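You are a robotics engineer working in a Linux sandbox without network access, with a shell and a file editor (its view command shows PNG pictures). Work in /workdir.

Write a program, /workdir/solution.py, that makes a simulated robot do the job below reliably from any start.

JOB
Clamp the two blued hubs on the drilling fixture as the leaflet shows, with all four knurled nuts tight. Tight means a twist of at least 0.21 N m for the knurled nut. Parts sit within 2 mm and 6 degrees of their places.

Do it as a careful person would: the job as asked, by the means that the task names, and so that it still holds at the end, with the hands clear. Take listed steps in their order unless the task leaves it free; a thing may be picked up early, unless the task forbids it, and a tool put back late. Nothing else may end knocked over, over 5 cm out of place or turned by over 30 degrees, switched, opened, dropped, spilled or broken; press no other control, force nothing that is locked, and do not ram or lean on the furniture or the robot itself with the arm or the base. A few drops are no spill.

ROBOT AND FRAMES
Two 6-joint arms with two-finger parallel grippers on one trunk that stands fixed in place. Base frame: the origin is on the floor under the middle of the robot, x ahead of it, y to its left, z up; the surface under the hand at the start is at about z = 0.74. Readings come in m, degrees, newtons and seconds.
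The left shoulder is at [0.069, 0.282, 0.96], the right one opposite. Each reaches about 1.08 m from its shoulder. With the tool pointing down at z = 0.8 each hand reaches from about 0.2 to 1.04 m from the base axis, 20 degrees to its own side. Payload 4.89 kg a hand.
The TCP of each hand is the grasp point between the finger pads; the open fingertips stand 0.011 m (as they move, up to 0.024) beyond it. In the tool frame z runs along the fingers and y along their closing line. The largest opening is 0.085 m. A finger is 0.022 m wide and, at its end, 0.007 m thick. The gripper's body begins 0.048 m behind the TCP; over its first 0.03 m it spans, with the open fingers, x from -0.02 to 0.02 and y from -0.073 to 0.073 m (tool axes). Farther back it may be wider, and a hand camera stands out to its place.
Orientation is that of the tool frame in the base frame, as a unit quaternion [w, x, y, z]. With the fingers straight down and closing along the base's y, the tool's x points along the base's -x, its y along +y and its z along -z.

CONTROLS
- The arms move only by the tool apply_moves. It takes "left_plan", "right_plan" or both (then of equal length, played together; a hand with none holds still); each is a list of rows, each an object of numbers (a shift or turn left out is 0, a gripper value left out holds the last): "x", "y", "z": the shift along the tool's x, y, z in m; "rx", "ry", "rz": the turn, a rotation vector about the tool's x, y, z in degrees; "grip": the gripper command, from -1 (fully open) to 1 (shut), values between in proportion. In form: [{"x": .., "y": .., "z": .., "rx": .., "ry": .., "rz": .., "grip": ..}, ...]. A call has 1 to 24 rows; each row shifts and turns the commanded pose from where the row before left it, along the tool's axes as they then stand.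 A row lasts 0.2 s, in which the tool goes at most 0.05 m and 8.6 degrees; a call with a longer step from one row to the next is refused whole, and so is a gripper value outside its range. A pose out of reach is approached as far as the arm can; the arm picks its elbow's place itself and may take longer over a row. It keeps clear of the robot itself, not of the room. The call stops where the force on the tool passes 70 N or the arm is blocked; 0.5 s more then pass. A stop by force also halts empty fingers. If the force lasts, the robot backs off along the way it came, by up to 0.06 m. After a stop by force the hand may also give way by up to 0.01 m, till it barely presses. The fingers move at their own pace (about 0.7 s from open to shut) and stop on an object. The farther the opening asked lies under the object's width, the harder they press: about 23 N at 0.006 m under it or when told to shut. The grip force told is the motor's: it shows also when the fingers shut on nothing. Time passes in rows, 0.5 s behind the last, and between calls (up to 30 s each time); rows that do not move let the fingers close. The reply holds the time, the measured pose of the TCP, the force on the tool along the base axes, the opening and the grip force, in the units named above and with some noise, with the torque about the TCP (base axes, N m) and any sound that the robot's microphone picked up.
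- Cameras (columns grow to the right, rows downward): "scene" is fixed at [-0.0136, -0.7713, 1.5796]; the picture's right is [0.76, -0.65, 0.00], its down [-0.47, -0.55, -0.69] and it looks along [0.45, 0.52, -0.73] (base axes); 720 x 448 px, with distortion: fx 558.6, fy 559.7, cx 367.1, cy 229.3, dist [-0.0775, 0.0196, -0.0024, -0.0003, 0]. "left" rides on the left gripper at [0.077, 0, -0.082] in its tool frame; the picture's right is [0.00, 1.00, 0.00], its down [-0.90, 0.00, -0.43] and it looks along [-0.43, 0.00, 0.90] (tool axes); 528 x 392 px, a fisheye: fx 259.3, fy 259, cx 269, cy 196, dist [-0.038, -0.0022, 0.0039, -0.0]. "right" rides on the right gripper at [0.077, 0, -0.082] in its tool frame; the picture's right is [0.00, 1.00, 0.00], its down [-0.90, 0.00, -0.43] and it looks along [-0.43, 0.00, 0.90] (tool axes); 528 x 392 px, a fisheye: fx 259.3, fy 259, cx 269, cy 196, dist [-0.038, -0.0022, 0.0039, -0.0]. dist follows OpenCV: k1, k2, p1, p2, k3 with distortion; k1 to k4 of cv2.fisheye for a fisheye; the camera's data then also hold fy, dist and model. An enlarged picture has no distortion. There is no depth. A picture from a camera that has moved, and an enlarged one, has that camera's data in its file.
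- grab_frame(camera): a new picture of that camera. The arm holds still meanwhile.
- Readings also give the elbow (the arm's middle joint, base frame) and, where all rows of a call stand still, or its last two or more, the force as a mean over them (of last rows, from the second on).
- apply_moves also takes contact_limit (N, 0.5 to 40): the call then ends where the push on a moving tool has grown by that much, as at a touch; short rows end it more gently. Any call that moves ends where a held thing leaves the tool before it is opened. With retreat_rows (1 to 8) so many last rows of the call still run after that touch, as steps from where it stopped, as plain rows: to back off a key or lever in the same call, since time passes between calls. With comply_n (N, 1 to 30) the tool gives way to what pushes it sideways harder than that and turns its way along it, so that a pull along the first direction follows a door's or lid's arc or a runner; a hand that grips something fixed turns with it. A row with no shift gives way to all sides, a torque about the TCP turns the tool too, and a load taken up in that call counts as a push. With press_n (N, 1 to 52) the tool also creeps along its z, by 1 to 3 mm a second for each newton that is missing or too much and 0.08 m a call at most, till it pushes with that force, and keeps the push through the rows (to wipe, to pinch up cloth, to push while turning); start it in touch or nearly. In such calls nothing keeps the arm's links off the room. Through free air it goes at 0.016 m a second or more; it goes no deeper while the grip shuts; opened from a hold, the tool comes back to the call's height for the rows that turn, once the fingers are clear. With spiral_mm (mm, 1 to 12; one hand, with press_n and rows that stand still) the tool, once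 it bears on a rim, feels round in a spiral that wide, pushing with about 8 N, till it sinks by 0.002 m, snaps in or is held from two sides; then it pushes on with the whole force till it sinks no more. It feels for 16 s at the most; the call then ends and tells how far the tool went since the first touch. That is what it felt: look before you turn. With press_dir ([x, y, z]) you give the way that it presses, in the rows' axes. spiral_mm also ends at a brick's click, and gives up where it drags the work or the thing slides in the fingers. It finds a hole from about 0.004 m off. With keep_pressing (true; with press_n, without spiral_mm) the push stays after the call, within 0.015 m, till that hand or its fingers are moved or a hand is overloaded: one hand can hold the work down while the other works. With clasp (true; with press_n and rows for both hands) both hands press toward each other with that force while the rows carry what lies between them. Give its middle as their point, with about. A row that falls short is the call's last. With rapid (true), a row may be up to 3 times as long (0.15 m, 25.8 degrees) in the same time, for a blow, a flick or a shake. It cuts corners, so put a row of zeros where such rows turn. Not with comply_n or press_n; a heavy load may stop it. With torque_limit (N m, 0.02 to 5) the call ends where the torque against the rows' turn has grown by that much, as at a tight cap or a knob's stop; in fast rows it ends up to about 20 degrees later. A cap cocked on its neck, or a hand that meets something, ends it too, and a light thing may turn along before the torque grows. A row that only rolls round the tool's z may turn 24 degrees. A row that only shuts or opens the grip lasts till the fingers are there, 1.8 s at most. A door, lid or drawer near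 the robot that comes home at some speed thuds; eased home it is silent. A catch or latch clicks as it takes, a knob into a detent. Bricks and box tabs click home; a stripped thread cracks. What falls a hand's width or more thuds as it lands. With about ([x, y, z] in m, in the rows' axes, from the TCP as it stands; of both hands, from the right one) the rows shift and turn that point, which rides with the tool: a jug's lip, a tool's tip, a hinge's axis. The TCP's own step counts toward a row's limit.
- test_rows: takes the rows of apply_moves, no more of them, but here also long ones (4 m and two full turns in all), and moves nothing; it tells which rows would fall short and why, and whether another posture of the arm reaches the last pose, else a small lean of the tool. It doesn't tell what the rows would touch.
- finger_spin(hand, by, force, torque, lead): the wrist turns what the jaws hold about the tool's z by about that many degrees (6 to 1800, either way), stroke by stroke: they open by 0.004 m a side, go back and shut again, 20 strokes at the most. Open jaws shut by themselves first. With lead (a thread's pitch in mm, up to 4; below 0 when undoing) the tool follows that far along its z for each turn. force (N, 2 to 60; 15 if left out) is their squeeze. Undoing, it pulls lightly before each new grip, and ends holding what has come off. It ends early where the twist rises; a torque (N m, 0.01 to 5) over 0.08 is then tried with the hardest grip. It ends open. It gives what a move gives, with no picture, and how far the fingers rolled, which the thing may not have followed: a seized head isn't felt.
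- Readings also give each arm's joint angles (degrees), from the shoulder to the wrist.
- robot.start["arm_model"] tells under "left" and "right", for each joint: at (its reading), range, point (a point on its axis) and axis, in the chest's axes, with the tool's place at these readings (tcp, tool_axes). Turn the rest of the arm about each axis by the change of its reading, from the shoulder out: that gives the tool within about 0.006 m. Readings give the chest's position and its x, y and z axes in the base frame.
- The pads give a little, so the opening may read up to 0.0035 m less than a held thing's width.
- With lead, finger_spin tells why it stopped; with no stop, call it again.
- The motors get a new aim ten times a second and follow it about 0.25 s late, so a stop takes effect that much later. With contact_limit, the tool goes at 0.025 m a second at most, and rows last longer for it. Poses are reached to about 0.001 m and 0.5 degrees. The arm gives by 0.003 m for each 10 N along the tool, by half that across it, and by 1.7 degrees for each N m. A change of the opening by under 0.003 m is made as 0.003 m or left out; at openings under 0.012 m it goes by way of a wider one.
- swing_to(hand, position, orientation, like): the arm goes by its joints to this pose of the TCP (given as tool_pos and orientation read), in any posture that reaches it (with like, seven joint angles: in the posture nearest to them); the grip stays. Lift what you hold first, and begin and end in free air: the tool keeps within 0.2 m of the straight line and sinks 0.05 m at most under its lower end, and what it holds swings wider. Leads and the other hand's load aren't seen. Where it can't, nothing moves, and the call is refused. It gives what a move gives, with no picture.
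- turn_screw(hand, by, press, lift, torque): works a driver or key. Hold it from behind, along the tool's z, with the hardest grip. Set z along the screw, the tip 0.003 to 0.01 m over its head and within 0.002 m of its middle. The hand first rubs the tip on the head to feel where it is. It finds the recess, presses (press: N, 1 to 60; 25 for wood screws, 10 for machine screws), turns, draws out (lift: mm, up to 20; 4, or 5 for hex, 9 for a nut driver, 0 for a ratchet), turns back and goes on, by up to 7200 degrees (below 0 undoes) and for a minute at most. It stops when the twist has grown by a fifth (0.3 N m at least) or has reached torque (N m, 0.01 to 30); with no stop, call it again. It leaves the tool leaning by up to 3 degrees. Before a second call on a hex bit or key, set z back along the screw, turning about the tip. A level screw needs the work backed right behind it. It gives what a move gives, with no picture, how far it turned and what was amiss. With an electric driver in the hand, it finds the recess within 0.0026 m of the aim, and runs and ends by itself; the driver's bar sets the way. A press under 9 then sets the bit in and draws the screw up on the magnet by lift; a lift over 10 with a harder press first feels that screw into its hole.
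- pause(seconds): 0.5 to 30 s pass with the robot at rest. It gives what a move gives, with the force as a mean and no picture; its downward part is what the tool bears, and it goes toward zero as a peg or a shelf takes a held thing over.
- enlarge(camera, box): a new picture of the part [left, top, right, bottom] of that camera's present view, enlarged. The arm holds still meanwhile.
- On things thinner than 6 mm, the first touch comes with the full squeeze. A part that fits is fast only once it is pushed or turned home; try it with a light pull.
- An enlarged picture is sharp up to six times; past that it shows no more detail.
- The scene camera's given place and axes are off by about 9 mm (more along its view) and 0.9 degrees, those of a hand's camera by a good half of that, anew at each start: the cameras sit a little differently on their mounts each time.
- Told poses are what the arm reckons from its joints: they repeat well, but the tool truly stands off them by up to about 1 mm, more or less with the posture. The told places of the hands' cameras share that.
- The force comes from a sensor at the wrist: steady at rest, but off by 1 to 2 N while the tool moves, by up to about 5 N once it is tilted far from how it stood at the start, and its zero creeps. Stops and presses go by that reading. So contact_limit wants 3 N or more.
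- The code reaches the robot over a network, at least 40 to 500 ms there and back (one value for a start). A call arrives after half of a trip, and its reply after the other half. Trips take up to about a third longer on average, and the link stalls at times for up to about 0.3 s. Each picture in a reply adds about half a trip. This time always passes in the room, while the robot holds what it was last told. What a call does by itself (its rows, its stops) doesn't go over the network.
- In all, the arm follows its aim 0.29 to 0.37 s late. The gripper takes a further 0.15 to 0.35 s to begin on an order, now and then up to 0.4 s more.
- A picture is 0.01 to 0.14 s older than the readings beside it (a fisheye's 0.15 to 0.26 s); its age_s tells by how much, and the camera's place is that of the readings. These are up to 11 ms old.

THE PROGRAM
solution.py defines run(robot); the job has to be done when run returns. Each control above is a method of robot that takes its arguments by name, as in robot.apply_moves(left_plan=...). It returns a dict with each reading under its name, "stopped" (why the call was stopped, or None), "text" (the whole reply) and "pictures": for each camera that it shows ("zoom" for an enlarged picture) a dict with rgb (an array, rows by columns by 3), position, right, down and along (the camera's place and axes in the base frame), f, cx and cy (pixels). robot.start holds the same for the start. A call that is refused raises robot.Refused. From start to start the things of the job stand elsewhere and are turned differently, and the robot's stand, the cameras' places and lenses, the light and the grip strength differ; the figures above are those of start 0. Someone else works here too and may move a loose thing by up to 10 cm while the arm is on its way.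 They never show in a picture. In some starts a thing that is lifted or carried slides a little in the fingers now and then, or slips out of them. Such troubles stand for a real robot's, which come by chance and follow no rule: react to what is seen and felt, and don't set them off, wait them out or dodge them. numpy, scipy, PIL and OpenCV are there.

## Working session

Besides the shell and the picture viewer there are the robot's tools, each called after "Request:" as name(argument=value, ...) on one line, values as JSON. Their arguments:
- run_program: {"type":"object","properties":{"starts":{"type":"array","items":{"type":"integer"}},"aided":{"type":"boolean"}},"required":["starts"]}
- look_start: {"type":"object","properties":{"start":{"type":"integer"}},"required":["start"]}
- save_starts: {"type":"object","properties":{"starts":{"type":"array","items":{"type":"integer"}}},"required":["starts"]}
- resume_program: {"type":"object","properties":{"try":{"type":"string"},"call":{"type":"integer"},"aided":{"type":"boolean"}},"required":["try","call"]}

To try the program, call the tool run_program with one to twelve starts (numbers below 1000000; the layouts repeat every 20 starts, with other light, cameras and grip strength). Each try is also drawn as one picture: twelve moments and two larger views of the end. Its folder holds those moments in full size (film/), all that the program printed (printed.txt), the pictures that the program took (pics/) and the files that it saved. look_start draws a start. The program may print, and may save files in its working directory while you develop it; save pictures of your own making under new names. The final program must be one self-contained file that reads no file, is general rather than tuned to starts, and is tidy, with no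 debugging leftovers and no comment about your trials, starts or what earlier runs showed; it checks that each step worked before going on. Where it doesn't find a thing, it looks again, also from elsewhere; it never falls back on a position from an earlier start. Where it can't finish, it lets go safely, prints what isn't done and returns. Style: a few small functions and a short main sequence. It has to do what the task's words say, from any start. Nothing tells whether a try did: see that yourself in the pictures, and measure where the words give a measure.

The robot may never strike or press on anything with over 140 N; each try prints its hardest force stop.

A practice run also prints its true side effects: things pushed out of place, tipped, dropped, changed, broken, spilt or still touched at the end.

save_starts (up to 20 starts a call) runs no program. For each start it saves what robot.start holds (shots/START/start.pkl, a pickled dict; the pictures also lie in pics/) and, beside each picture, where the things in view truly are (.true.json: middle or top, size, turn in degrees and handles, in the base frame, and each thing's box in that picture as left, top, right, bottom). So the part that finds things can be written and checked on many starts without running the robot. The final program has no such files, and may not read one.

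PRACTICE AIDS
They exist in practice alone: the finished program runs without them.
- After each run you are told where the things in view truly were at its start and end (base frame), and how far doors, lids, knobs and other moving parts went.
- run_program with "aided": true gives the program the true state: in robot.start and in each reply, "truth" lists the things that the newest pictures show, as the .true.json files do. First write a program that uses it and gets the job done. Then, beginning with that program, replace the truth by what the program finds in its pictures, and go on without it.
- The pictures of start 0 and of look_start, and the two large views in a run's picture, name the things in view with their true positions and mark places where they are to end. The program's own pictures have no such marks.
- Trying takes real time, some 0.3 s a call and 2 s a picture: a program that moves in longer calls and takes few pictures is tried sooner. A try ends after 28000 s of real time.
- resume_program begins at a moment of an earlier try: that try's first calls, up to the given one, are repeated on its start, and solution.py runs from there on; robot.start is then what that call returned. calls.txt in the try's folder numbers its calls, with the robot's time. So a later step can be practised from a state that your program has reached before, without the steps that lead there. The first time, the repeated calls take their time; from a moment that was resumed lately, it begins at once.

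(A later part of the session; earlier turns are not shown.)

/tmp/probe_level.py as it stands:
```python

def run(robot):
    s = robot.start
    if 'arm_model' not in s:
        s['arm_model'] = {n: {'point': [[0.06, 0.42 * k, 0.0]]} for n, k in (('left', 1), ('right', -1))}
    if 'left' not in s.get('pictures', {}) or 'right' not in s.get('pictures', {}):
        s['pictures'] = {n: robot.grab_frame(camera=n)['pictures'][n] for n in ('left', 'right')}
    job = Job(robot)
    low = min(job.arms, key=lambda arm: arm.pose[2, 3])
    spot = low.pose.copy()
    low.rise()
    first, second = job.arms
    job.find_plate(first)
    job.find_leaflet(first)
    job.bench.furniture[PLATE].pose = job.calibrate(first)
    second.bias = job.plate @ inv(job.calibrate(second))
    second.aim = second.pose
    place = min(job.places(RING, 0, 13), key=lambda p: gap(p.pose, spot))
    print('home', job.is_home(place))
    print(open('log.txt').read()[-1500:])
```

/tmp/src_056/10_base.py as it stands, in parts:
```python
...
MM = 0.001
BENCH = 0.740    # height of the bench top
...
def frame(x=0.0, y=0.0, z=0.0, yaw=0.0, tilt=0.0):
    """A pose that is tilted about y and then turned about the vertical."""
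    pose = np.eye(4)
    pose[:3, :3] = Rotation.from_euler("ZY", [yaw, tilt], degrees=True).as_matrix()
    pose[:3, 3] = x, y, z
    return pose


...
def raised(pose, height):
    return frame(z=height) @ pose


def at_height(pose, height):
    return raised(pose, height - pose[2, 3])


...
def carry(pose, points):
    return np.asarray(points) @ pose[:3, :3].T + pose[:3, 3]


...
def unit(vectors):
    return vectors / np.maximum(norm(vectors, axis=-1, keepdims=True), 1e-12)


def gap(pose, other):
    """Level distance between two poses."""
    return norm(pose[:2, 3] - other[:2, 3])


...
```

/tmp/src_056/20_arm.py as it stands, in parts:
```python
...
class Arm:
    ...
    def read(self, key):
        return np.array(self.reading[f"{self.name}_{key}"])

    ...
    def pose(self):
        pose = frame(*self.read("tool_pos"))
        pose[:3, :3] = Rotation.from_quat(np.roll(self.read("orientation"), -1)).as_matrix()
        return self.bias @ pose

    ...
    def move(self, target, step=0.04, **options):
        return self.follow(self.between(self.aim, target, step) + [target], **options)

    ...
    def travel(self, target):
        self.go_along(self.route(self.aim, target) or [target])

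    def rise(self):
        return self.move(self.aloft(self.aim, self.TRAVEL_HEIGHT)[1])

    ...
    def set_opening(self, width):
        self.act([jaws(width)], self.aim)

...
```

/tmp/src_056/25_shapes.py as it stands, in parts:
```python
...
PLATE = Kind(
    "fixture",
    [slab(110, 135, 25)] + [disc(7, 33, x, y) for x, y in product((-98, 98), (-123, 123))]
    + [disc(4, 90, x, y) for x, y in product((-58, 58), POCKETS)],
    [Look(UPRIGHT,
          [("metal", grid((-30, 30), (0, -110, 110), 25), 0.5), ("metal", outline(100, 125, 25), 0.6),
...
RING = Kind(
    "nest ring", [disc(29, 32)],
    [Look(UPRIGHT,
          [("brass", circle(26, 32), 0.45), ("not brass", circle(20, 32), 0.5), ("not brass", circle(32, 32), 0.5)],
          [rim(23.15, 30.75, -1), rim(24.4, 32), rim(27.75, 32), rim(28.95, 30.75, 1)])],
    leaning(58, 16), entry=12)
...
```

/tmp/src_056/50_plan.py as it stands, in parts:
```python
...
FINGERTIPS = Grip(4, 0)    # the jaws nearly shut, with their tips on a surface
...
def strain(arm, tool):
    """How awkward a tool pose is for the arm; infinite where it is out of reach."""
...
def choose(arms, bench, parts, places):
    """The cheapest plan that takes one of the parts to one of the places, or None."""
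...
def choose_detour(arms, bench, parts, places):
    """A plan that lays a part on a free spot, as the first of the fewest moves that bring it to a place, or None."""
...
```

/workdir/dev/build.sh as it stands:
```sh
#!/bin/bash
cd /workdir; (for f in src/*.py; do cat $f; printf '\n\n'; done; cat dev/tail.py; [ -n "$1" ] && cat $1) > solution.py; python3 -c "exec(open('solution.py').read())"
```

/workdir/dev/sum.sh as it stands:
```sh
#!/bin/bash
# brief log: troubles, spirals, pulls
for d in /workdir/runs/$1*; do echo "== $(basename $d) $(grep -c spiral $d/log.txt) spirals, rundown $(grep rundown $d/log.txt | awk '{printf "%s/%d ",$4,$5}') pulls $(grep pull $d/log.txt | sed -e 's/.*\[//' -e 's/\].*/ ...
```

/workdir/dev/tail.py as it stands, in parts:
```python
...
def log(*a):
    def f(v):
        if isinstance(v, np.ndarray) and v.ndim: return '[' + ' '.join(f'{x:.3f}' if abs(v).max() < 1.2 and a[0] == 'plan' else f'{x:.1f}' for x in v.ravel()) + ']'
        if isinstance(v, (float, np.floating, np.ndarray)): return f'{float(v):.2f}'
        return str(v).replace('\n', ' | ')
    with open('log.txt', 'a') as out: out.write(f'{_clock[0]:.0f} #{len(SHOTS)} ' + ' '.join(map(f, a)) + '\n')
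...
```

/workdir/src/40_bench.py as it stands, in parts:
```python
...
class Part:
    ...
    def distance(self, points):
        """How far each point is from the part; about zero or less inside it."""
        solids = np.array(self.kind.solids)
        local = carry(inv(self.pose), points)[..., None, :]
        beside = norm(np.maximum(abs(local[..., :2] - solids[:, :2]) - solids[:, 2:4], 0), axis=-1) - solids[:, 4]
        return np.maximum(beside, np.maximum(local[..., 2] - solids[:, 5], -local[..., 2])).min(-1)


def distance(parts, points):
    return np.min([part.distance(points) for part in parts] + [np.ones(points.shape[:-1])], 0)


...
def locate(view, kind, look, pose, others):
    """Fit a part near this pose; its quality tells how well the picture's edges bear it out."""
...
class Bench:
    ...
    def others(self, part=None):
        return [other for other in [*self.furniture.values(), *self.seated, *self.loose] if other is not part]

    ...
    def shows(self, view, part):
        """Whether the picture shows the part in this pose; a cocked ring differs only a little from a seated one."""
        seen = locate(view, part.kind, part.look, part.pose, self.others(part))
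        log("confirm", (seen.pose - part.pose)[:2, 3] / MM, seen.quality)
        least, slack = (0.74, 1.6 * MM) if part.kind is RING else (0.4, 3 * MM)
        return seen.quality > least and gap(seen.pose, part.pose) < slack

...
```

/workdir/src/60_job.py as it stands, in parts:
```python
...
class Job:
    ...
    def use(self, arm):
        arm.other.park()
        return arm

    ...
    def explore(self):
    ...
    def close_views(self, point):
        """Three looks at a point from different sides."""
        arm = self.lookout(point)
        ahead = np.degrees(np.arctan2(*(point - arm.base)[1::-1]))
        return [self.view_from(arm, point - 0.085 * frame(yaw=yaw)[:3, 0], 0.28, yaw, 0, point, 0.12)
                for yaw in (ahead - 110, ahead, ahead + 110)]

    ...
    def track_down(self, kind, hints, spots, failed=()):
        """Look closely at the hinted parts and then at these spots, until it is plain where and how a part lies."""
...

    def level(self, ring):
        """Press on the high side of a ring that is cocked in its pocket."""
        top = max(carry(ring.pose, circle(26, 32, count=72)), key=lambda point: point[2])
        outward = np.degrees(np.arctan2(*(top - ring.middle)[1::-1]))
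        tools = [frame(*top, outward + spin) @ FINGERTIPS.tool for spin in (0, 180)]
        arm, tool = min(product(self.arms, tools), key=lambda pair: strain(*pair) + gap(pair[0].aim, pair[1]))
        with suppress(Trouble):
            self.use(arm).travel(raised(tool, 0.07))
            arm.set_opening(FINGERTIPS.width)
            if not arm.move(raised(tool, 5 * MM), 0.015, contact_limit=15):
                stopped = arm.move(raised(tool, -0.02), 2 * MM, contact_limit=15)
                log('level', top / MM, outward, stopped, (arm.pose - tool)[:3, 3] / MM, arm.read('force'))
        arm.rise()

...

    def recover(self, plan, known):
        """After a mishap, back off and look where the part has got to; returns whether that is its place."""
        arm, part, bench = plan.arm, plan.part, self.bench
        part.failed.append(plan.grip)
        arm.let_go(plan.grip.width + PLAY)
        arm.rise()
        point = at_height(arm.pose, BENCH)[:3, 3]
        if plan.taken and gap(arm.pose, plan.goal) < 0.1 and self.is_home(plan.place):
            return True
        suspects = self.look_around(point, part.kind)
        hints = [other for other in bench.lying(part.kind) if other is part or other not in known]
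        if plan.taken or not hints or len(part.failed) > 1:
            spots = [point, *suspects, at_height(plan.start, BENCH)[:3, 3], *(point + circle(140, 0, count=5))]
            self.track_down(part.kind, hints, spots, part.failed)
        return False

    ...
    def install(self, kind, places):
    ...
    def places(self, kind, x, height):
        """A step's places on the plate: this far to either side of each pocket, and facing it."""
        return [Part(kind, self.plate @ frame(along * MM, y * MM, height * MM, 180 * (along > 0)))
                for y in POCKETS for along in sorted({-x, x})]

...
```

Request:
resume_program(try="056_start183", call=70)

```text
start 183: the program ran to its end; ended at 279 s after 45 calls; force stops 0; side effects: none; picture: runs/064_start183/film.png
truly, at the start (base frame, m): nest ring middle [0.319, 0.172, 0.756], turned 86.0 degrees; blued hub middle [0.402, -0.28, 0.776], turned 10.0 degrees; nest ring middle [0.289, 0.02, 0.756], turned -92.0 degrees; blued hub middle [0.515, -0.366, 0.776], turned 157.0 degrees; heel post middle [0.355, 0.104, 0.765], turned 95.0 degrees; strap clamp middle [0.61, -0.016, 0.746], turned -169.0 degrees; thick washer middle [0.492, 0.275, 0.768], turned -90.0 degrees; heel post middle [0.468, 0.068, 0.765], turned 93.0 degrees; strap clamp middle [0.293, -0.105, 0.746], turned -38.0 degrees; thick washer middle [0.492, 0.225, 0.768], turned -90.0 degrees; heel post middle [0.588, 0.22, 0.765], turned -21.0 degrees; strap clamp middle [0.583, -0.231, 0.746], turned -49.0 degrees; thick washer middle [0.492, 0.175, 0.768], turned -90.0 degrees; heel post middle [0.376, 0.197, 0.765], turned -173.0 degrees; strap clamp middle [0.528, -0.474, 0.746], turned -74.0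 degrees; thick washer middle [0.492, 0.125, 0.768], turned -90.0 degrees
truly, at the end (base frame, m): nest ring middle [0.319, 0.172, 0.756], turned 86.0 degrees; blued hub middle [0.402, -0.28, 0.776], turned 10.0 degrees; nest ring middle [0.447, -0.036, 0.775], turned -78.0 degrees; blued hub middle [0.515, -0.366, 0.776], turned 157.0 degrees; heel post middle [0.355, 0.104, 0.765], turned 95.0 degrees; strap clamp middle [0.61, -0.016, 0.746], turned -169.0 degrees; heel post middle [0.468, 0.068, 0.765], turned 93.0 degrees; strap clamp middle [0.293, -0.105, 0.746], turned -38.0 degrees; heel post middle [0.588, 0.22, 0.765], turned -21.0 degrees; strap clamp middle [0.583, -0.231, 0.746], turned -49.0 degrees; thick washer middle [0.492, 0.175, 0.768], turned -90.0 degrees; heel post middle [0.376, 0.197, 0.765], turned -173.0 degrees; strap clamp middle [0.528, -0.474, 0.746], turned -74.0 degrees; thick washer middle [0.492, 0.125, 0.768], turned -90.0 degrees; knurled nut middle [0.422, 0.173, 0.748], turned 127.0 degrees; knurled nut middle [0.524, 0.051, 0.748], turned 74.0 degrees
home False
223 #9 calibrated [445.0 -99.5] 0.03 0.06 [4.3 -0.3 -2.3] [93.5 83.0 95.5 65.8 70.1 82.6 95.5]
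264 #16 calibrated [443.9 -100.1] -0.02 -0.10 [0.0 0.7 -3.2] [95.0 88.6 94.5 72.4 59.2 95.8 78.6]
278 #19 confirm [2.0 -4.4] 0.91
278 #19 confirm [5.9 -6.0] 0.81
278 #19 confirm [5.1 -0.9] 0.87
278 #19 hunt [445.0 -34.5 769.0] ([446.7, -39.1, 781.0], 0.68, 0, 0)
278 #19 cocked (np.float64(0.6774732069298541), array([ 1.7, -4.6, 12. ]), np.float64(0.0))
```

```bash
cd /workdir && python3 - <<'E'
s=open('/workdir/src/60_job.py').read()
a=s.index('    def level(self'); b=s.index('    def recover(self')
new='''    def level(self, place, views):
        """Press on the high side of a ring that is cocked in this place; returns whether the pictures show one."""
        seen = [locate(view, RING, place.look, place.pose, self.bench.others()) for view in views]
        if min(ring.quality for ring in seen) < 0.5:
            return False
        lean = np.mean([ring.pose - place.pose for ring in seen], 0)[:3, 3]    # its top hangs toward the low side
        spot = carry(place.pose, [0, 0, 32 * MM]) + lean - 26 * MM * unit(lean)
        tools = [frame(*spot, np.degrees(np.arctan2(lean[1], lean[0])) + spin) @ FINGERTIPS.tool for spin in (0, 180)]
        arm, tool = min(product(self.arms, tools), key=lambda pair: strain(*pair) + gap(pair[0].aim, pair[1]))
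        with suppress(Trouble):
            self.use(arm).travel(raised(tool, 0.07))
            arm.set_opening(FINGERTIPS.width)
            stopped = arm.move(raised(tool, -2 * MM), 3 * MM, contact_limit=15)
            log('TROUBLE level', lean / MM, stopped and stopped[:20], (arm.pose - tool)[:3, 3] / MM, arm.read('force'))
        arm.rise()
        return True

    def is_home(self, place):
        """Whether close looks show a part in this place; a ring that is cocked there is first pressed level."""
        for presses_left in (2, 1, 0):
            views = self.close_views(place.middle)
            if sum(self.bench.shows(view, place) for view in views) > 1:
                return True
            if not (place.kind is RING and presses_left and self.level(place, views)):
                return False

'''
open('/workdir/src/60_job.py','w').write(s[:a]+new+s[b:])
E
sed -i "s/print(open('log.txt').read()\[-1500:\])/print(''.join(l for l in open('log.txt') if 'calibrated' not in l and 'STOP' not in l))/" /tmp/probe_level.py
bash dev/build.sh /tmp/probe_level.py && echo ok
```

```text
ok
```

Request:
resume_program(try="056_start183", call=70)

```text
start 183: the program ran to its end; ended at 339 s after 67 calls; force stops 0; side effects: none; picture: runs/065_start183/film.png
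truly, at the start (base frame, m): nest ring middle [0.319, 0.172, 0.756], turned 86.0 degrees; blued hub middle [0.402, -0.28, 0.776], turned 10.0 degrees; nest ring middle [0.289, 0.02, 0.756], turned -92.0 degrees; blued hub middle [0.515, -0.366, 0.776], turned 157.0 degrees; heel post middle [0.355, 0.104, 0.765], turned 95.0 degrees; strap clamp middle [0.61, -0.016, 0.746], turned -169.0 degrees; thick washer middle [0.492, 0.275, 0.768], turned -90.0 degrees; heel post middle [0.468, 0.068, 0.765], turned 93.0 degrees; strap clamp middle [0.293, -0.105, 0.746], turned -38.0 degrees; thick washer middle [0.492, 0.225, 0.768], turned -90.0 degrees; heel post middle [0.588, 0.22, 0.765], turned -21.0 degrees; strap clamp middle [0.583, -0.231, 0.746], turned -49.0 degrees; thick washer middle [0.492, 0.175, 0.768], turned -90.0 degrees; heel post middle [0.376, 0.197, 0.765], turned -173.0 degrees; strap clamp middle [0.528, -0.474, 0.746], turned -74.0 degrees; thick washer middle [0.492, 0.125, 0.768], turned -90.0 degrees
truly, at the end (base frame, m): nest ring middle [0.319, 0.172, 0.756], turned 86.0 degrees; blued hub middle [0.402, -0.28, 0.776], turned 10.0 degrees; nest ring middle [0.447, -0.036, 0.775], turned -78.0 degrees; blued hub middle [0.515, -0.366, 0.776], turned 157.0 degrees; heel post middle [0.355, 0.104, 0.765], turned 95.0 degrees; strap clamp middle [0.61, -0.016, 0.746], turned -169.0 degrees; heel post middle [0.468, 0.068, 0.765], turned 93.0 degrees; strap clamp middle [0.293, -0.105, 0.746], turned -38.0 degrees; heel post middle [0.588, 0.22, 0.765], turned -21.0 degrees; strap clamp middle [0.583, -0.231, 0.746], turned -49.0 degrees; thick washer middle [0.492, 0.175, 0.768], turned -90.0 degrees; heel post middle [0.376, 0.197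, 0.765], turned -173.0 degrees; strap clamp middle [0.528, -0.474, 0.746], turned -74.0 degrees; thick washer middle [0.492, 0.125, 0.768], turned -90.0 degrees; knurled nut middle [0.422, 0.173, 0.748], turned 127.0 degrees; knurled nut middle [0.524, 0.051, 0.748], turned 74.0 degrees
home False
278 #19 confirm [0.8 -4.4] 0.91
278 #19 confirm [5.8 -6.2] 0.80
278 #19 confirm [4.8 -1.1] 0.87
278 #19 TROUBLE level [3.8 -3.9 0.0] stopped in row 24 (l [0.5 -0.4 10.7] [-1.1 1.1 3.1]
308 #22 confirm [1.1 -4.5] 0.90
308 #22 confirm [6.3 -5.8] 0.82
308 #22 confirm [4.9 -0.9] 0.87
308 #22 TROUBLE level [4.1 -3.8 0.0] stopped in row 24 (l [0.3 -0.6 10.6] [-1.2 -0.7 0.5]
338 #25 confirm [1.0 -4.3] 0.91
338 #25 confirm [6.3 -5.7] 0.79
338 #25 confirm [5.0 -1.5] 0.85
```

```bash
cd /workdir && cp /tmp/src_056/* src/ && grep -n "def next_plan" -A20 src/60_job.py && grep -n "def install" -A12 src/60_job.py && tail -5 src/10_base.py | cat -A | tail -6; head -5 src/20_arm.py | cat -A | cut -c1-60; ls src
```

```text
349:    def next_plan(self, kind, places):
350-        """The next move for a part of this kind; one that lies on the fixture goes first."""
351-        for failures in range(6):
352-            if not self.bench.at_hand(kind):
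353-                self.search(kind)
354-            parts = self.bench.at_hand(kind)
355-            parts = [part for part in parts if self.bench.furniture[PLATE].distance(part.middle) < 0.02][:1] or parts
356-            plan = choose(self.arms, self.bench, parts, places) or choose_detour(self.arms, self.bench, parts, places)
357-            if plan:
358-                return plan
359-            log("TROUBLE no plan", *[part.middle / MM for part in parts])
360-            if failures:
361-                self.loosen(parts[0])
362-            self.track_down(kind, parts[:1], [], parts[0].failed)
363-            self.look_around(parts[0].middle, kind)
364-        raise Trouble(f"there is no way to take a {kind.name}")
365-
366-    def attempt(self, plan, final):
367-        """Carry out a plan, to the part's final place or to a spot on the bench; returns whether it got there."""
368-        kind = plan.part.kind
369-        known = self.bench.lying(kind)
408:    def install(self, kind, places):
409-        for _ in range(len(places) + 14):
410-            plan = self.next_plan(kind, places)
411-            final = plan.place in places
412-            if self.attempt(plan, final) and final:
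413-                places.remove(plan.place)
414-            if not places:
415-                return self.bench.finish(kind)
416-        raise Trouble(f"{len(places)} of the {kind.name}s could not be put in place")
417-
418-    def places(self, kind, x, height):
419-        """A step's places on the plate: this far to either side of each pocket, and facing it."""
420-        return [Part(kind, self.plate @ frame(along * MM, y * MM, height * MM, 180 * (along > 0)))
    """How far the fingertips stand beyond the TCP; they swing out as the jaws close."""$
    return np.sqrt(0.0575 ** 2 - (opening / 2 - 0.0055) ** 2) - 0.033$
$
$
FINGERS_DOWN = frame(tilt=180)$
$
$
# ----------------------------------------------------------
$
def jaws(width):$
10_base.py
20_arm.py
25_shapes.py
30_view.py
40_bench.py
50_plan.py
55_way.py
60_job.py
```

```bash
cd /workdir && python3 - <<'E'
p='/workdir/src/60_job.py'
s=open(p).read()
old='''            parts = [part for part in parts if self.bench.furniture[PLATE].distance(part.middle) < 0.02][:1] or parts
            plan = choose(self.arms, self.bench, parts, places) or choose_detour(self.arms, self.bench, parts, places)
            if plan:
                return plan
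'''
new='''            on_plate = [part for part in parts if self.bench.furniture[PLATE].distance(part.middle) < 0.02][:1]
            parts = on_plate or parts
            # A ring that keeps cocking in its pocket is stood on the mat, where it can be taken squarely.
            cocked = kind is RING and on_plate and len(parts[0].failed) > 1
            for way in (choose_detour, choose) if cocked else (choose, choose_detour):
                plan = way(self.arms, self.bench, parts, places)
                if plan:
                    return plan
'''
assert old in s
open(p,'w').write(s.replace(old,new))
p='/workdir/src/20_arm.py'
s=open(p).read()
open(p,'w').write(s.lstrip('\n'))
E
bash dev/build.sh && echo built
```

```text
built
```

Request:
run_program(starts=[181])

```text
start 181: the program ran to its end; ended at 1242 s after 713 calls; force stops 0; side effects: none; picture: runs/066_start181/film.png
truly, at the start (base frame, m): nest ring middle [0.372, -0.028, 0.756], turned -104.0 degrees; blued hub middle [0.381, -0.459, 0.776], turned -37.0 degrees; nest ring middle [0.796, 0.15, 0.756], turned -42.0 degrees; blued hub middle [0.446, -0.313, 0.776], turned 63.0 degrees; heel post middle [0.42, 0.279, 0.765], turned -70.0 degrees; strap clamp middle [0.698, -0.227, 0.746], turned 171.0 degrees; thick washer middle [0.507, 0.257, 0.768], turned -82.0 degrees; heel post middle [0.471, 0.323, 0.765], turned 25.0 degrees; strap clamp middle [0.581, -0.329, 0.746], turned -17.0 degrees; thick washer middle [0.514, 0.207, 0.768], turned -82.0 degrees; heel post middle [0.549, 0.383, 0.765], turned 173.0 degrees; strap clamp middle [0.576, -0.562, 0.746], turned 15.0 degrees; thick washer middle [0.521, 0.158, 0.768], turned -82.0 degrees; heel post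 middle [0.683, -0.088, 0.765], turned 85.0 degrees; strap clamp middle [0.677, -0.407, 0.746], turned -87.0 degrees; thick washer middle [0.527, 0.108, 0.768], turned -82.0 degrees
truly, at the end (base frame, m): nest ring middle [0.545, -0.215, 0.769], turned -107.0 degrees; blued hub middle [0.545, -0.085, 0.795], turned -7.0 degrees; nest ring middle [0.545, -0.085, 0.769], turned -64.0 degrees; blued hub middle [0.545, -0.216, 0.795], turned 79.0 degrees; heel post middle [0.632, -0.215, 0.779], turned -130.0 degrees; strap clamp middle [0.605, -0.085, 0.802], turned -91.0 degrees; thick washer middle [0.487, -0.084, 0.81], turned -123.0 degrees; heel post middle [0.458, -0.215, 0.779], turned -6.0 degrees; strap clamp middle [0.485, -0.215, 0.802], turned 88.0 degrees; thick washer middle [0.487, -0.214, 0.81], turned -123.0 degrees; heel post middle [0.458, -0.085, 0.779], turned 127.0 degrees; strap clamp middle [0.485, -0.085, 0.802], turned 88.0 degrees; thick washer middle [0.603, -0.214, 0.81], turned -95.0 degrees; heel post middle [0.632, -0.085, 0.779], turned 85.0 degrees; strap clamp middle [0.605, -0.215, 0.802], turned -91.0 degrees; thick washer middle [0.603, -0.085, 0.81], turned -104.0 degrees
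Both hubs are clamped.
Twist on the nuts in N m: 0.370, 0.430, 0.330, 0.435
```

```bash
cd /workdir; bash dev/sum.sh 066 0 200; grep -E "plan|lower|confirm" runs/066_start181/log.txt | head -30 | cut -c1-190
```

```text
== 066_start181 0 spirals, rundown 6/119 6/126 6/137 6/124  pulls 46:26 46:32 46:0 46:36  t=1232 real=1981 MB=382 2 2 4 4 4 4 Twist on the nuts in N m: 0.370, 0.430, 0.330, 0.435
135 #28 TROUBLE the nest ring is not where it was
114 #26 plan nest ring left [0.797 0.150] 4.34 58.00 0 0 [0.546 -0.084] True
141 #29 plan nest ring left [0.745 0.141] 3.85 58.00 0 0 [0.546 -0.084] True
163 #33 confirm [0.2 -0.1] 0.89
163 #33 plan nest ring left [0.374 -0.028] 4.73 58.00 0 0 [0.546 -0.214] True
188 #37 confirm [0.2 -0.0] 0.90
188 #37 plan hub right [0.447 -0.312] 4.42 32.00 0 0 [0.546 -0.214] True
211 #40 lower [0.2 -0.1] False [0.3 -0.2 0.2] [0.9 0.4 -0.3]
222 #41 confirm [0.4 -0.6] 0.85
222 #41 plan hub right [0.382 -0.460] 10.51 32.00 15 0 [0.546 -0.084] True
242 #44 STOP 249.70 right ['follow', 'move', 'lower', 'seat'] stopped in row 18 (right hand): the force on the tool changed by as much as was asked; the commanded pose now lies on the row's 
242 #44 lower [0.2 -0.2] True [-0.1 -0.2 -0.0] [2.4 1.2 -4.9]
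253 #45 confirm [-0.1 0.2] 0.81
253 #45 plan heel post right [0.684 -0.088] 2.15 18.00 0 0 [0.633 -0.084] True
266 #48 lower [-0.0 -0.1] False [-0.0 0.2 -0.1] [-0.4 -0.6 7.5]
276 #49 confirm [-0.1 0.2] 0.76
276 #49 plan heel post left [0.551 0.383] 2.77 18.00 0 0 [0.459 -0.084] True
301 #52 lower [0.1 -0.5] False [0.3 -0.4 -0.2] [0.0 1.6 4.6]
311 #53 confirm [-0.1 -0.1] 0.95
311 #53 plan heel post left [0.472 0.322] 4.98 18.00 0 0 [0.459 -0.214] True
333 #56 lower [-0.2 -0.2] False [0.0 -0.2 -0.4] [3.1 1.3 4.1]
343 #57 confirm [-0.3 0.1] 0.91
343 #57 plan heel post right [0.420 0.279] 7.54 18.00 0 0 [0.633 -0.214] True
376 #60 lower [0.0 0.3] False [0.3 0.1 -0.1] [-0.2 -0.2 5.7]
387 #61 confirm [0.6 -0.1] 0.83
387 #61 plan strap right [0.582 -0.330] 2.05 25.00 0 -4 [0.488 -0.214] True
404 #64 STOP 410.60 right ['follow', 'move', 'lower', 'seat'] stopped in row 21 (right hand): the force on the tool changed by as much as was asked; the commanded pose now lies on the row's 
404 #64 lower [-0.8 0.1] True [-0.1 0.3 0.4] [1.9 0.2 1.6]
413 #65 confirm [0.1 0.3] 0.78
413 #65 plan strap right [0.676 -0.407] 1.47 25.00 0 -4 [0.604 -0.214] True
428 #68 STOP 435.10 right ['follow', 'move', 'lower', 'seat'] stopped in row 22 (right hand): the force on the tool changed by as much as was asked; the commanded pose now lies on the row's 
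```

```bash
cd /workdir && cat > /tmp/probe_aside.py <<'E'

def run(robot):
    s = robot.start
    if 'arm_model' not in s:
        s['arm_model'] = {n: {'point': [[0.06, 0.42 * k, 0.0]]} for n, k in (('left', 1), ('right', -1))}
    if 'left' not in s.get('pictures', {}) or 'right' not in s.get('pictures', {}):
        s['pictures'] = {n: robot.grab_frame(camera=n)['pictures'][n] for n in ('left', 'right')}
    job = Job(robot)
    low = min(job.arms, key=lambda arm: arm.pose[2, 3])
    spot = low.pose.copy()
    low.rise()
    job.explore()
    place = min(job.places(RING, 0, 13), key=lambda p: gap(p.pose, spot))
    job.bench.loose = [p for p in job.bench.loose if gap(p.pose, place.pose) > 0.06]
    job.track_down(RING, [], [at_height(spot, BENCH)[:3, 3]], [RING.grips[0]] * 2)
    job.install(RING, [place])
    print(''.join(l[:170].rstrip() + '\n' for l in open('log.txt') if 'calibrated' not in l))
E
bash dev/build.sh /tmp/probe_aside.py && echo ok
```

```text
ok
```

Request:
resume_program(try="056_start183", call=70)

```text
start 183: the program ran to its end; ended at 406 s after 99 calls; force stops 0; side effects: none; picture: runs/067_start183/film.png
truly, at the start (base frame, m): nest ring middle [0.319, 0.172, 0.756], turned 86.0 degrees; blued hub middle [0.402, -0.28, 0.776], turned 10.0 degrees; nest ring middle [0.289, 0.02, 0.756], turned -92.0 degrees; blued hub middle [0.515, -0.366, 0.776], turned 157.0 degrees; heel post middle [0.355, 0.104, 0.765], turned 95.0 degrees; strap clamp middle [0.61, -0.016, 0.746], turned -169.0 degrees; thick washer middle [0.492, 0.275, 0.768], turned -90.0 degrees; heel post middle [0.468, 0.068, 0.765], turned 93.0 degrees; strap clamp middle [0.293, -0.105, 0.746], turned -38.0 degrees; thick washer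 middle [0.492, 0.225, 0.768], turned -90.0 degrees; heel post middle [0.588, 0.22, 0.765], turned -21.0 degrees; strap clamp middle [0.583, -0.231, 0.746], turned -49.0 degrees; thick washer middle [0.492, 0.175, 0.768], turned -90.0 degrees; heel post middle [0.376, 0.197, 0.765], turned -173.0 degrees; strap clamp middle [0.528, -0.474, 0.746], turned -74.0 degrees; thick washer middle [0.492, 0.125, 0.768], turned -90.0 degrees
truly, at the end (base frame, m): nest ring middle [0.319, 0.172, 0.756], turned 86.0 degrees; blued hub middle [0.402, -0.28, 0.776], turned 10.0 degrees; nest ring middle [0.445, -0.035, 0.769], turned -47.0 degrees; blued hub middle [0.515, -0.366, 0.776], turned 157.0 degrees; heel post middle [0.355, 0.104, 0.765], turned 95.0 degrees; strap clamp middle [0.61, -0.016, 0.746], turned -169.0 degrees; thick washer middle [0.492, 0.275, 0.768], turned -90.0 degrees; heel post middle [0.468, 0.068, 0.765], turned 93.0 degrees; strap clamp middle [0.293, -0.105, 0.746], turned -38.0 degrees; thick washer middle [0.492, 0.225, 0.768], turned -90.0 degrees; heel post middle [0.588, 0.22, 0.765], turned -21.0 degrees; strap clamp middle [0.583, -0.231, 0.746], turned -49.0 degrees; thick washer middle [0.492, 0.175, 0.768], turned -90.0 degrees; heel post middle [0.376, 0.197, 0.765], turned -173.0 degrees; strap clamp middle [0.528, -0.474, 0.746], turned -74.0 degrees; thick washer middle [0.492, 0.125, 0.768], turned -90.0 degrees
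309 #26 explored 2 2 4 4 4 4
334 #29 hunt [444.1 -33.4 740.0] ([447.1, -36.5, 775.0], 0.84, 0, 7)
334 #29 plan nest ring left [0.446 -0.035] 14.31 58.00 -15 0 [0.620 -0.120] 0
348 #31 look [-0.8 0.5] [-0.8 0.5] 0.00 0.56
348 #31 take None [-0.6 0.6 -0.8] 57.20 [0.9 1.5 -0.1]
348 #31 lower [0.2 0.1] False [0.3 0.2 0.4] [-1.1 0.6 2.6]
367 #32 confirm [0.7 -0.5] 0.94
367 #32 plan nest ring right [0.620 -0.120] 4.59 58.00 0 0 [0.445 -0.035] True
385 #34 look [0.1 0.2] [0.1 0.2] -0.00 0.89
385 #34 take None [0.6 0.2 -0.6] 56.80 [0.2 0.6 0.2]
395 #35   fit 0 [0.1 0.3 0.0] 0.87
395 #35   fit 0 [-0.3 0.0 0.6] 0.88
395 #35   fit 2 [-1.6 -0.7 -0.8] 0.62
395 #35   fit 4 [-0.4 -0.2 -3.3] 0.32
395 #35   fit 0 [-0.3 0.0 0.6] 0.88
405 #36 confirm [0.3 -0.1] 0.89
```

Request:
resume_program(try="056_start181", call=105)

```text
start 181: the program ran to its end; ended at 400 s after 97 calls; force stops 0; side effects: none; picture: runs/068_start181/film.png
truly, at the start (base frame, m): nest ring middle [0.372, -0.028, 0.756], turned -104.0 degrees; blued hub middle [0.381, -0.459, 0.776], turned -37.0 degrees; nest ring middle [0.796, 0.15, 0.756], turned -42.0 degrees; blued hub middle [0.446, -0.313, 0.776], turned 63.0 degrees; heel post middle [0.42, 0.279, 0.765], turned -70.0 degrees; strap clamp middle [0.698, -0.227, 0.746], turned 171.0 degrees; thick washer middle [0.507, 0.257, 0.768], turned -82.0 degrees; heel post middle [0.471, 0.323, 0.765], turned 25.0 degrees; strap clamp middle [0.581, -0.329, 0.746], turned -17.0 degrees; thick washer middle [0.514, 0.207, 0.768], turned -82.0 degrees; heel post middle [0.549, 0.383, 0.765], turned 173.0 degrees; strap clamp middle [0.576, -0.562, 0.746], turned 15.0 degrees; thick washer middle [0.521, 0.158, 0.768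], turned -82.0 degrees; heel post middle [0.683, -0.088, 0.765], turned 85.0 degrees; strap clamp middle [0.677, -0.407, 0.746], turned -87.0 degrees; thick washer middle [0.527, 0.108, 0.768], turned -82.0 degrees
truly, at the end (base frame, m): nest ring middle [0.545, -0.085, 0.769], turned -87.0 degrees; blued hub middle [0.381, -0.459, 0.776], turned -37.0 degrees; nest ring middle [0.359, -0.14, 0.756], turned -73.0 degrees; blued hub middle [0.446, -0.313, 0.776], turned 63.0 degrees; heel post middle [0.42, 0.279, 0.765], turned -70.0 degrees; strap clamp middle [0.698, -0.227, 0.746], turned 171.0 degrees; thick washer middle [0.507, 0.257, 0.768], turned -82.0 degrees; strap clamp middle [0.581, -0.329, 0.746], turned -17.0 degrees; thick washer middle [0.514, 0.207, 0.768], turned -82.0 degrees; strap clamp middle [0.576, -0.562, 0.746], turned 15.0 degrees; thick washer middle [0.521, 0.158, 0.768], turned -82.0 degrees; heel post middle [0.683, -0.088, 0.765], turned 85.0 degrees; strap clamp middle [0.677, -0.407, 0.746], turned -87.0 degrees; thick washer middle [0.527, 0.108, 0.768], turned -82.0 degrees; knurled nut middle [0.455, 0.038, 0.748], turned -138.0 degrees; knurled nut middle [0.703, 0.051, 0.748], turned -60.0 degrees
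327 #26 explored 2 2 4 4 4 4
349 #29 hunt [545.0 -85.5 740.0] ([547.2, -86.3, 773.0], 0.88, 0, 0)
349 #29 plan nest ring left [0.547 -0.086] 14.46 58.00 15 0 [0.360 -0.140] 0
360 #31 look [-0.2 0.4] [-0.2 0.4] -0.00 0.59
360 #31 take None [0.3 0.0 0.2] 58.40 [1.4 1.4 -0.3]
360 #31 STOP 372.70 left ['follow', 'move', 'lower', 'seat'] stopped in row 5 (left hand): the force on the tool changed by as much as was asked; the commanded pose now l
360 #31 lower [0.3 0.7] True [0.6 0.6 1.5] [1.0 0.5 -2.3]
376 #32 confirm [0.1 0.4] 0.97
376 #32 plan nest ring left [0.373 -0.028] 4.30 58.00 0 0 [0.546 -0.084] True
382 #34 look [-0.2 -0.0] [-0.2 -0.0] 0.00 0.87
382 #34 take None [-0.0 0.3 0.3] 57.20 [1.3 0.4 0.1]
391 #35   fit 0 [0.4 0.0 0.0] 0.70
391 #35   fit 0 [-0.6 0.3 1.3] 0.87
391 #35   fit 2 [-0.6 0.3 -1.2] 0.61
391 #35   fit 4 [0.9 -0.5 -4.8] 0.29
391 #35   fit 0 [-0.6 0.3 1.3] 0.87
400 #36 confirm [0.4 -0.3] 0.90
```

```bash
cd /workdir && python3 dev/final.py && diff /tmp/final_056.py solution.py; cp solution.py /tmp/final_069.py; rm -rf /tmp/src_069; cp -r src /tmp/src_069; grep -nE "log\(|open\(|pickle|truth" solution.py; ls runs | grep -E "start3[0-9][0-9]$"; ls runs | tail -3; uptime
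```

```text
once []
1584 lines; long: []
88,89d87
< 
< 
1481,1484c1479,1486
<             parts = [part for part in parts if self.bench.furniture[PLATE].distance(part.middle) < 0.02][:1] or parts
<             plan = choose(self.arms, self.bench, parts, places) or choose_detour(self.arms, self.bench, parts, places)
<             if plan:
<                 return plan
---
>             on_plate = [part for part in parts if self.bench.furniture[PLATE].distance(part.middle) < 0.02][:1]
>             parts = on_plate or parts
>             # A ring that keeps cocking in its pocket is stood on the mat, where it can be taken squarely.
>             cocked = kind is RING and on_plate and len(parts[0].failed) > 1
>             for way in (choose_detour, choose) if cocked else (choose, choose_detour):
>                 plan = way(self.arms, self.bench, parts, places)
>                 if plan:
>                     return plan
629:        logs = np.log(blur(self.rgb, 1.0) + 3)
631:        reference = np.median(logs[mat], 0) if mat.mean() > 0.03 else np.log([84, 108, 84])
066_start181
067_start183
068_start181
 02:18:29 up 19:33,  0 users,  load average: 0.00, 0.02, 0.00
```

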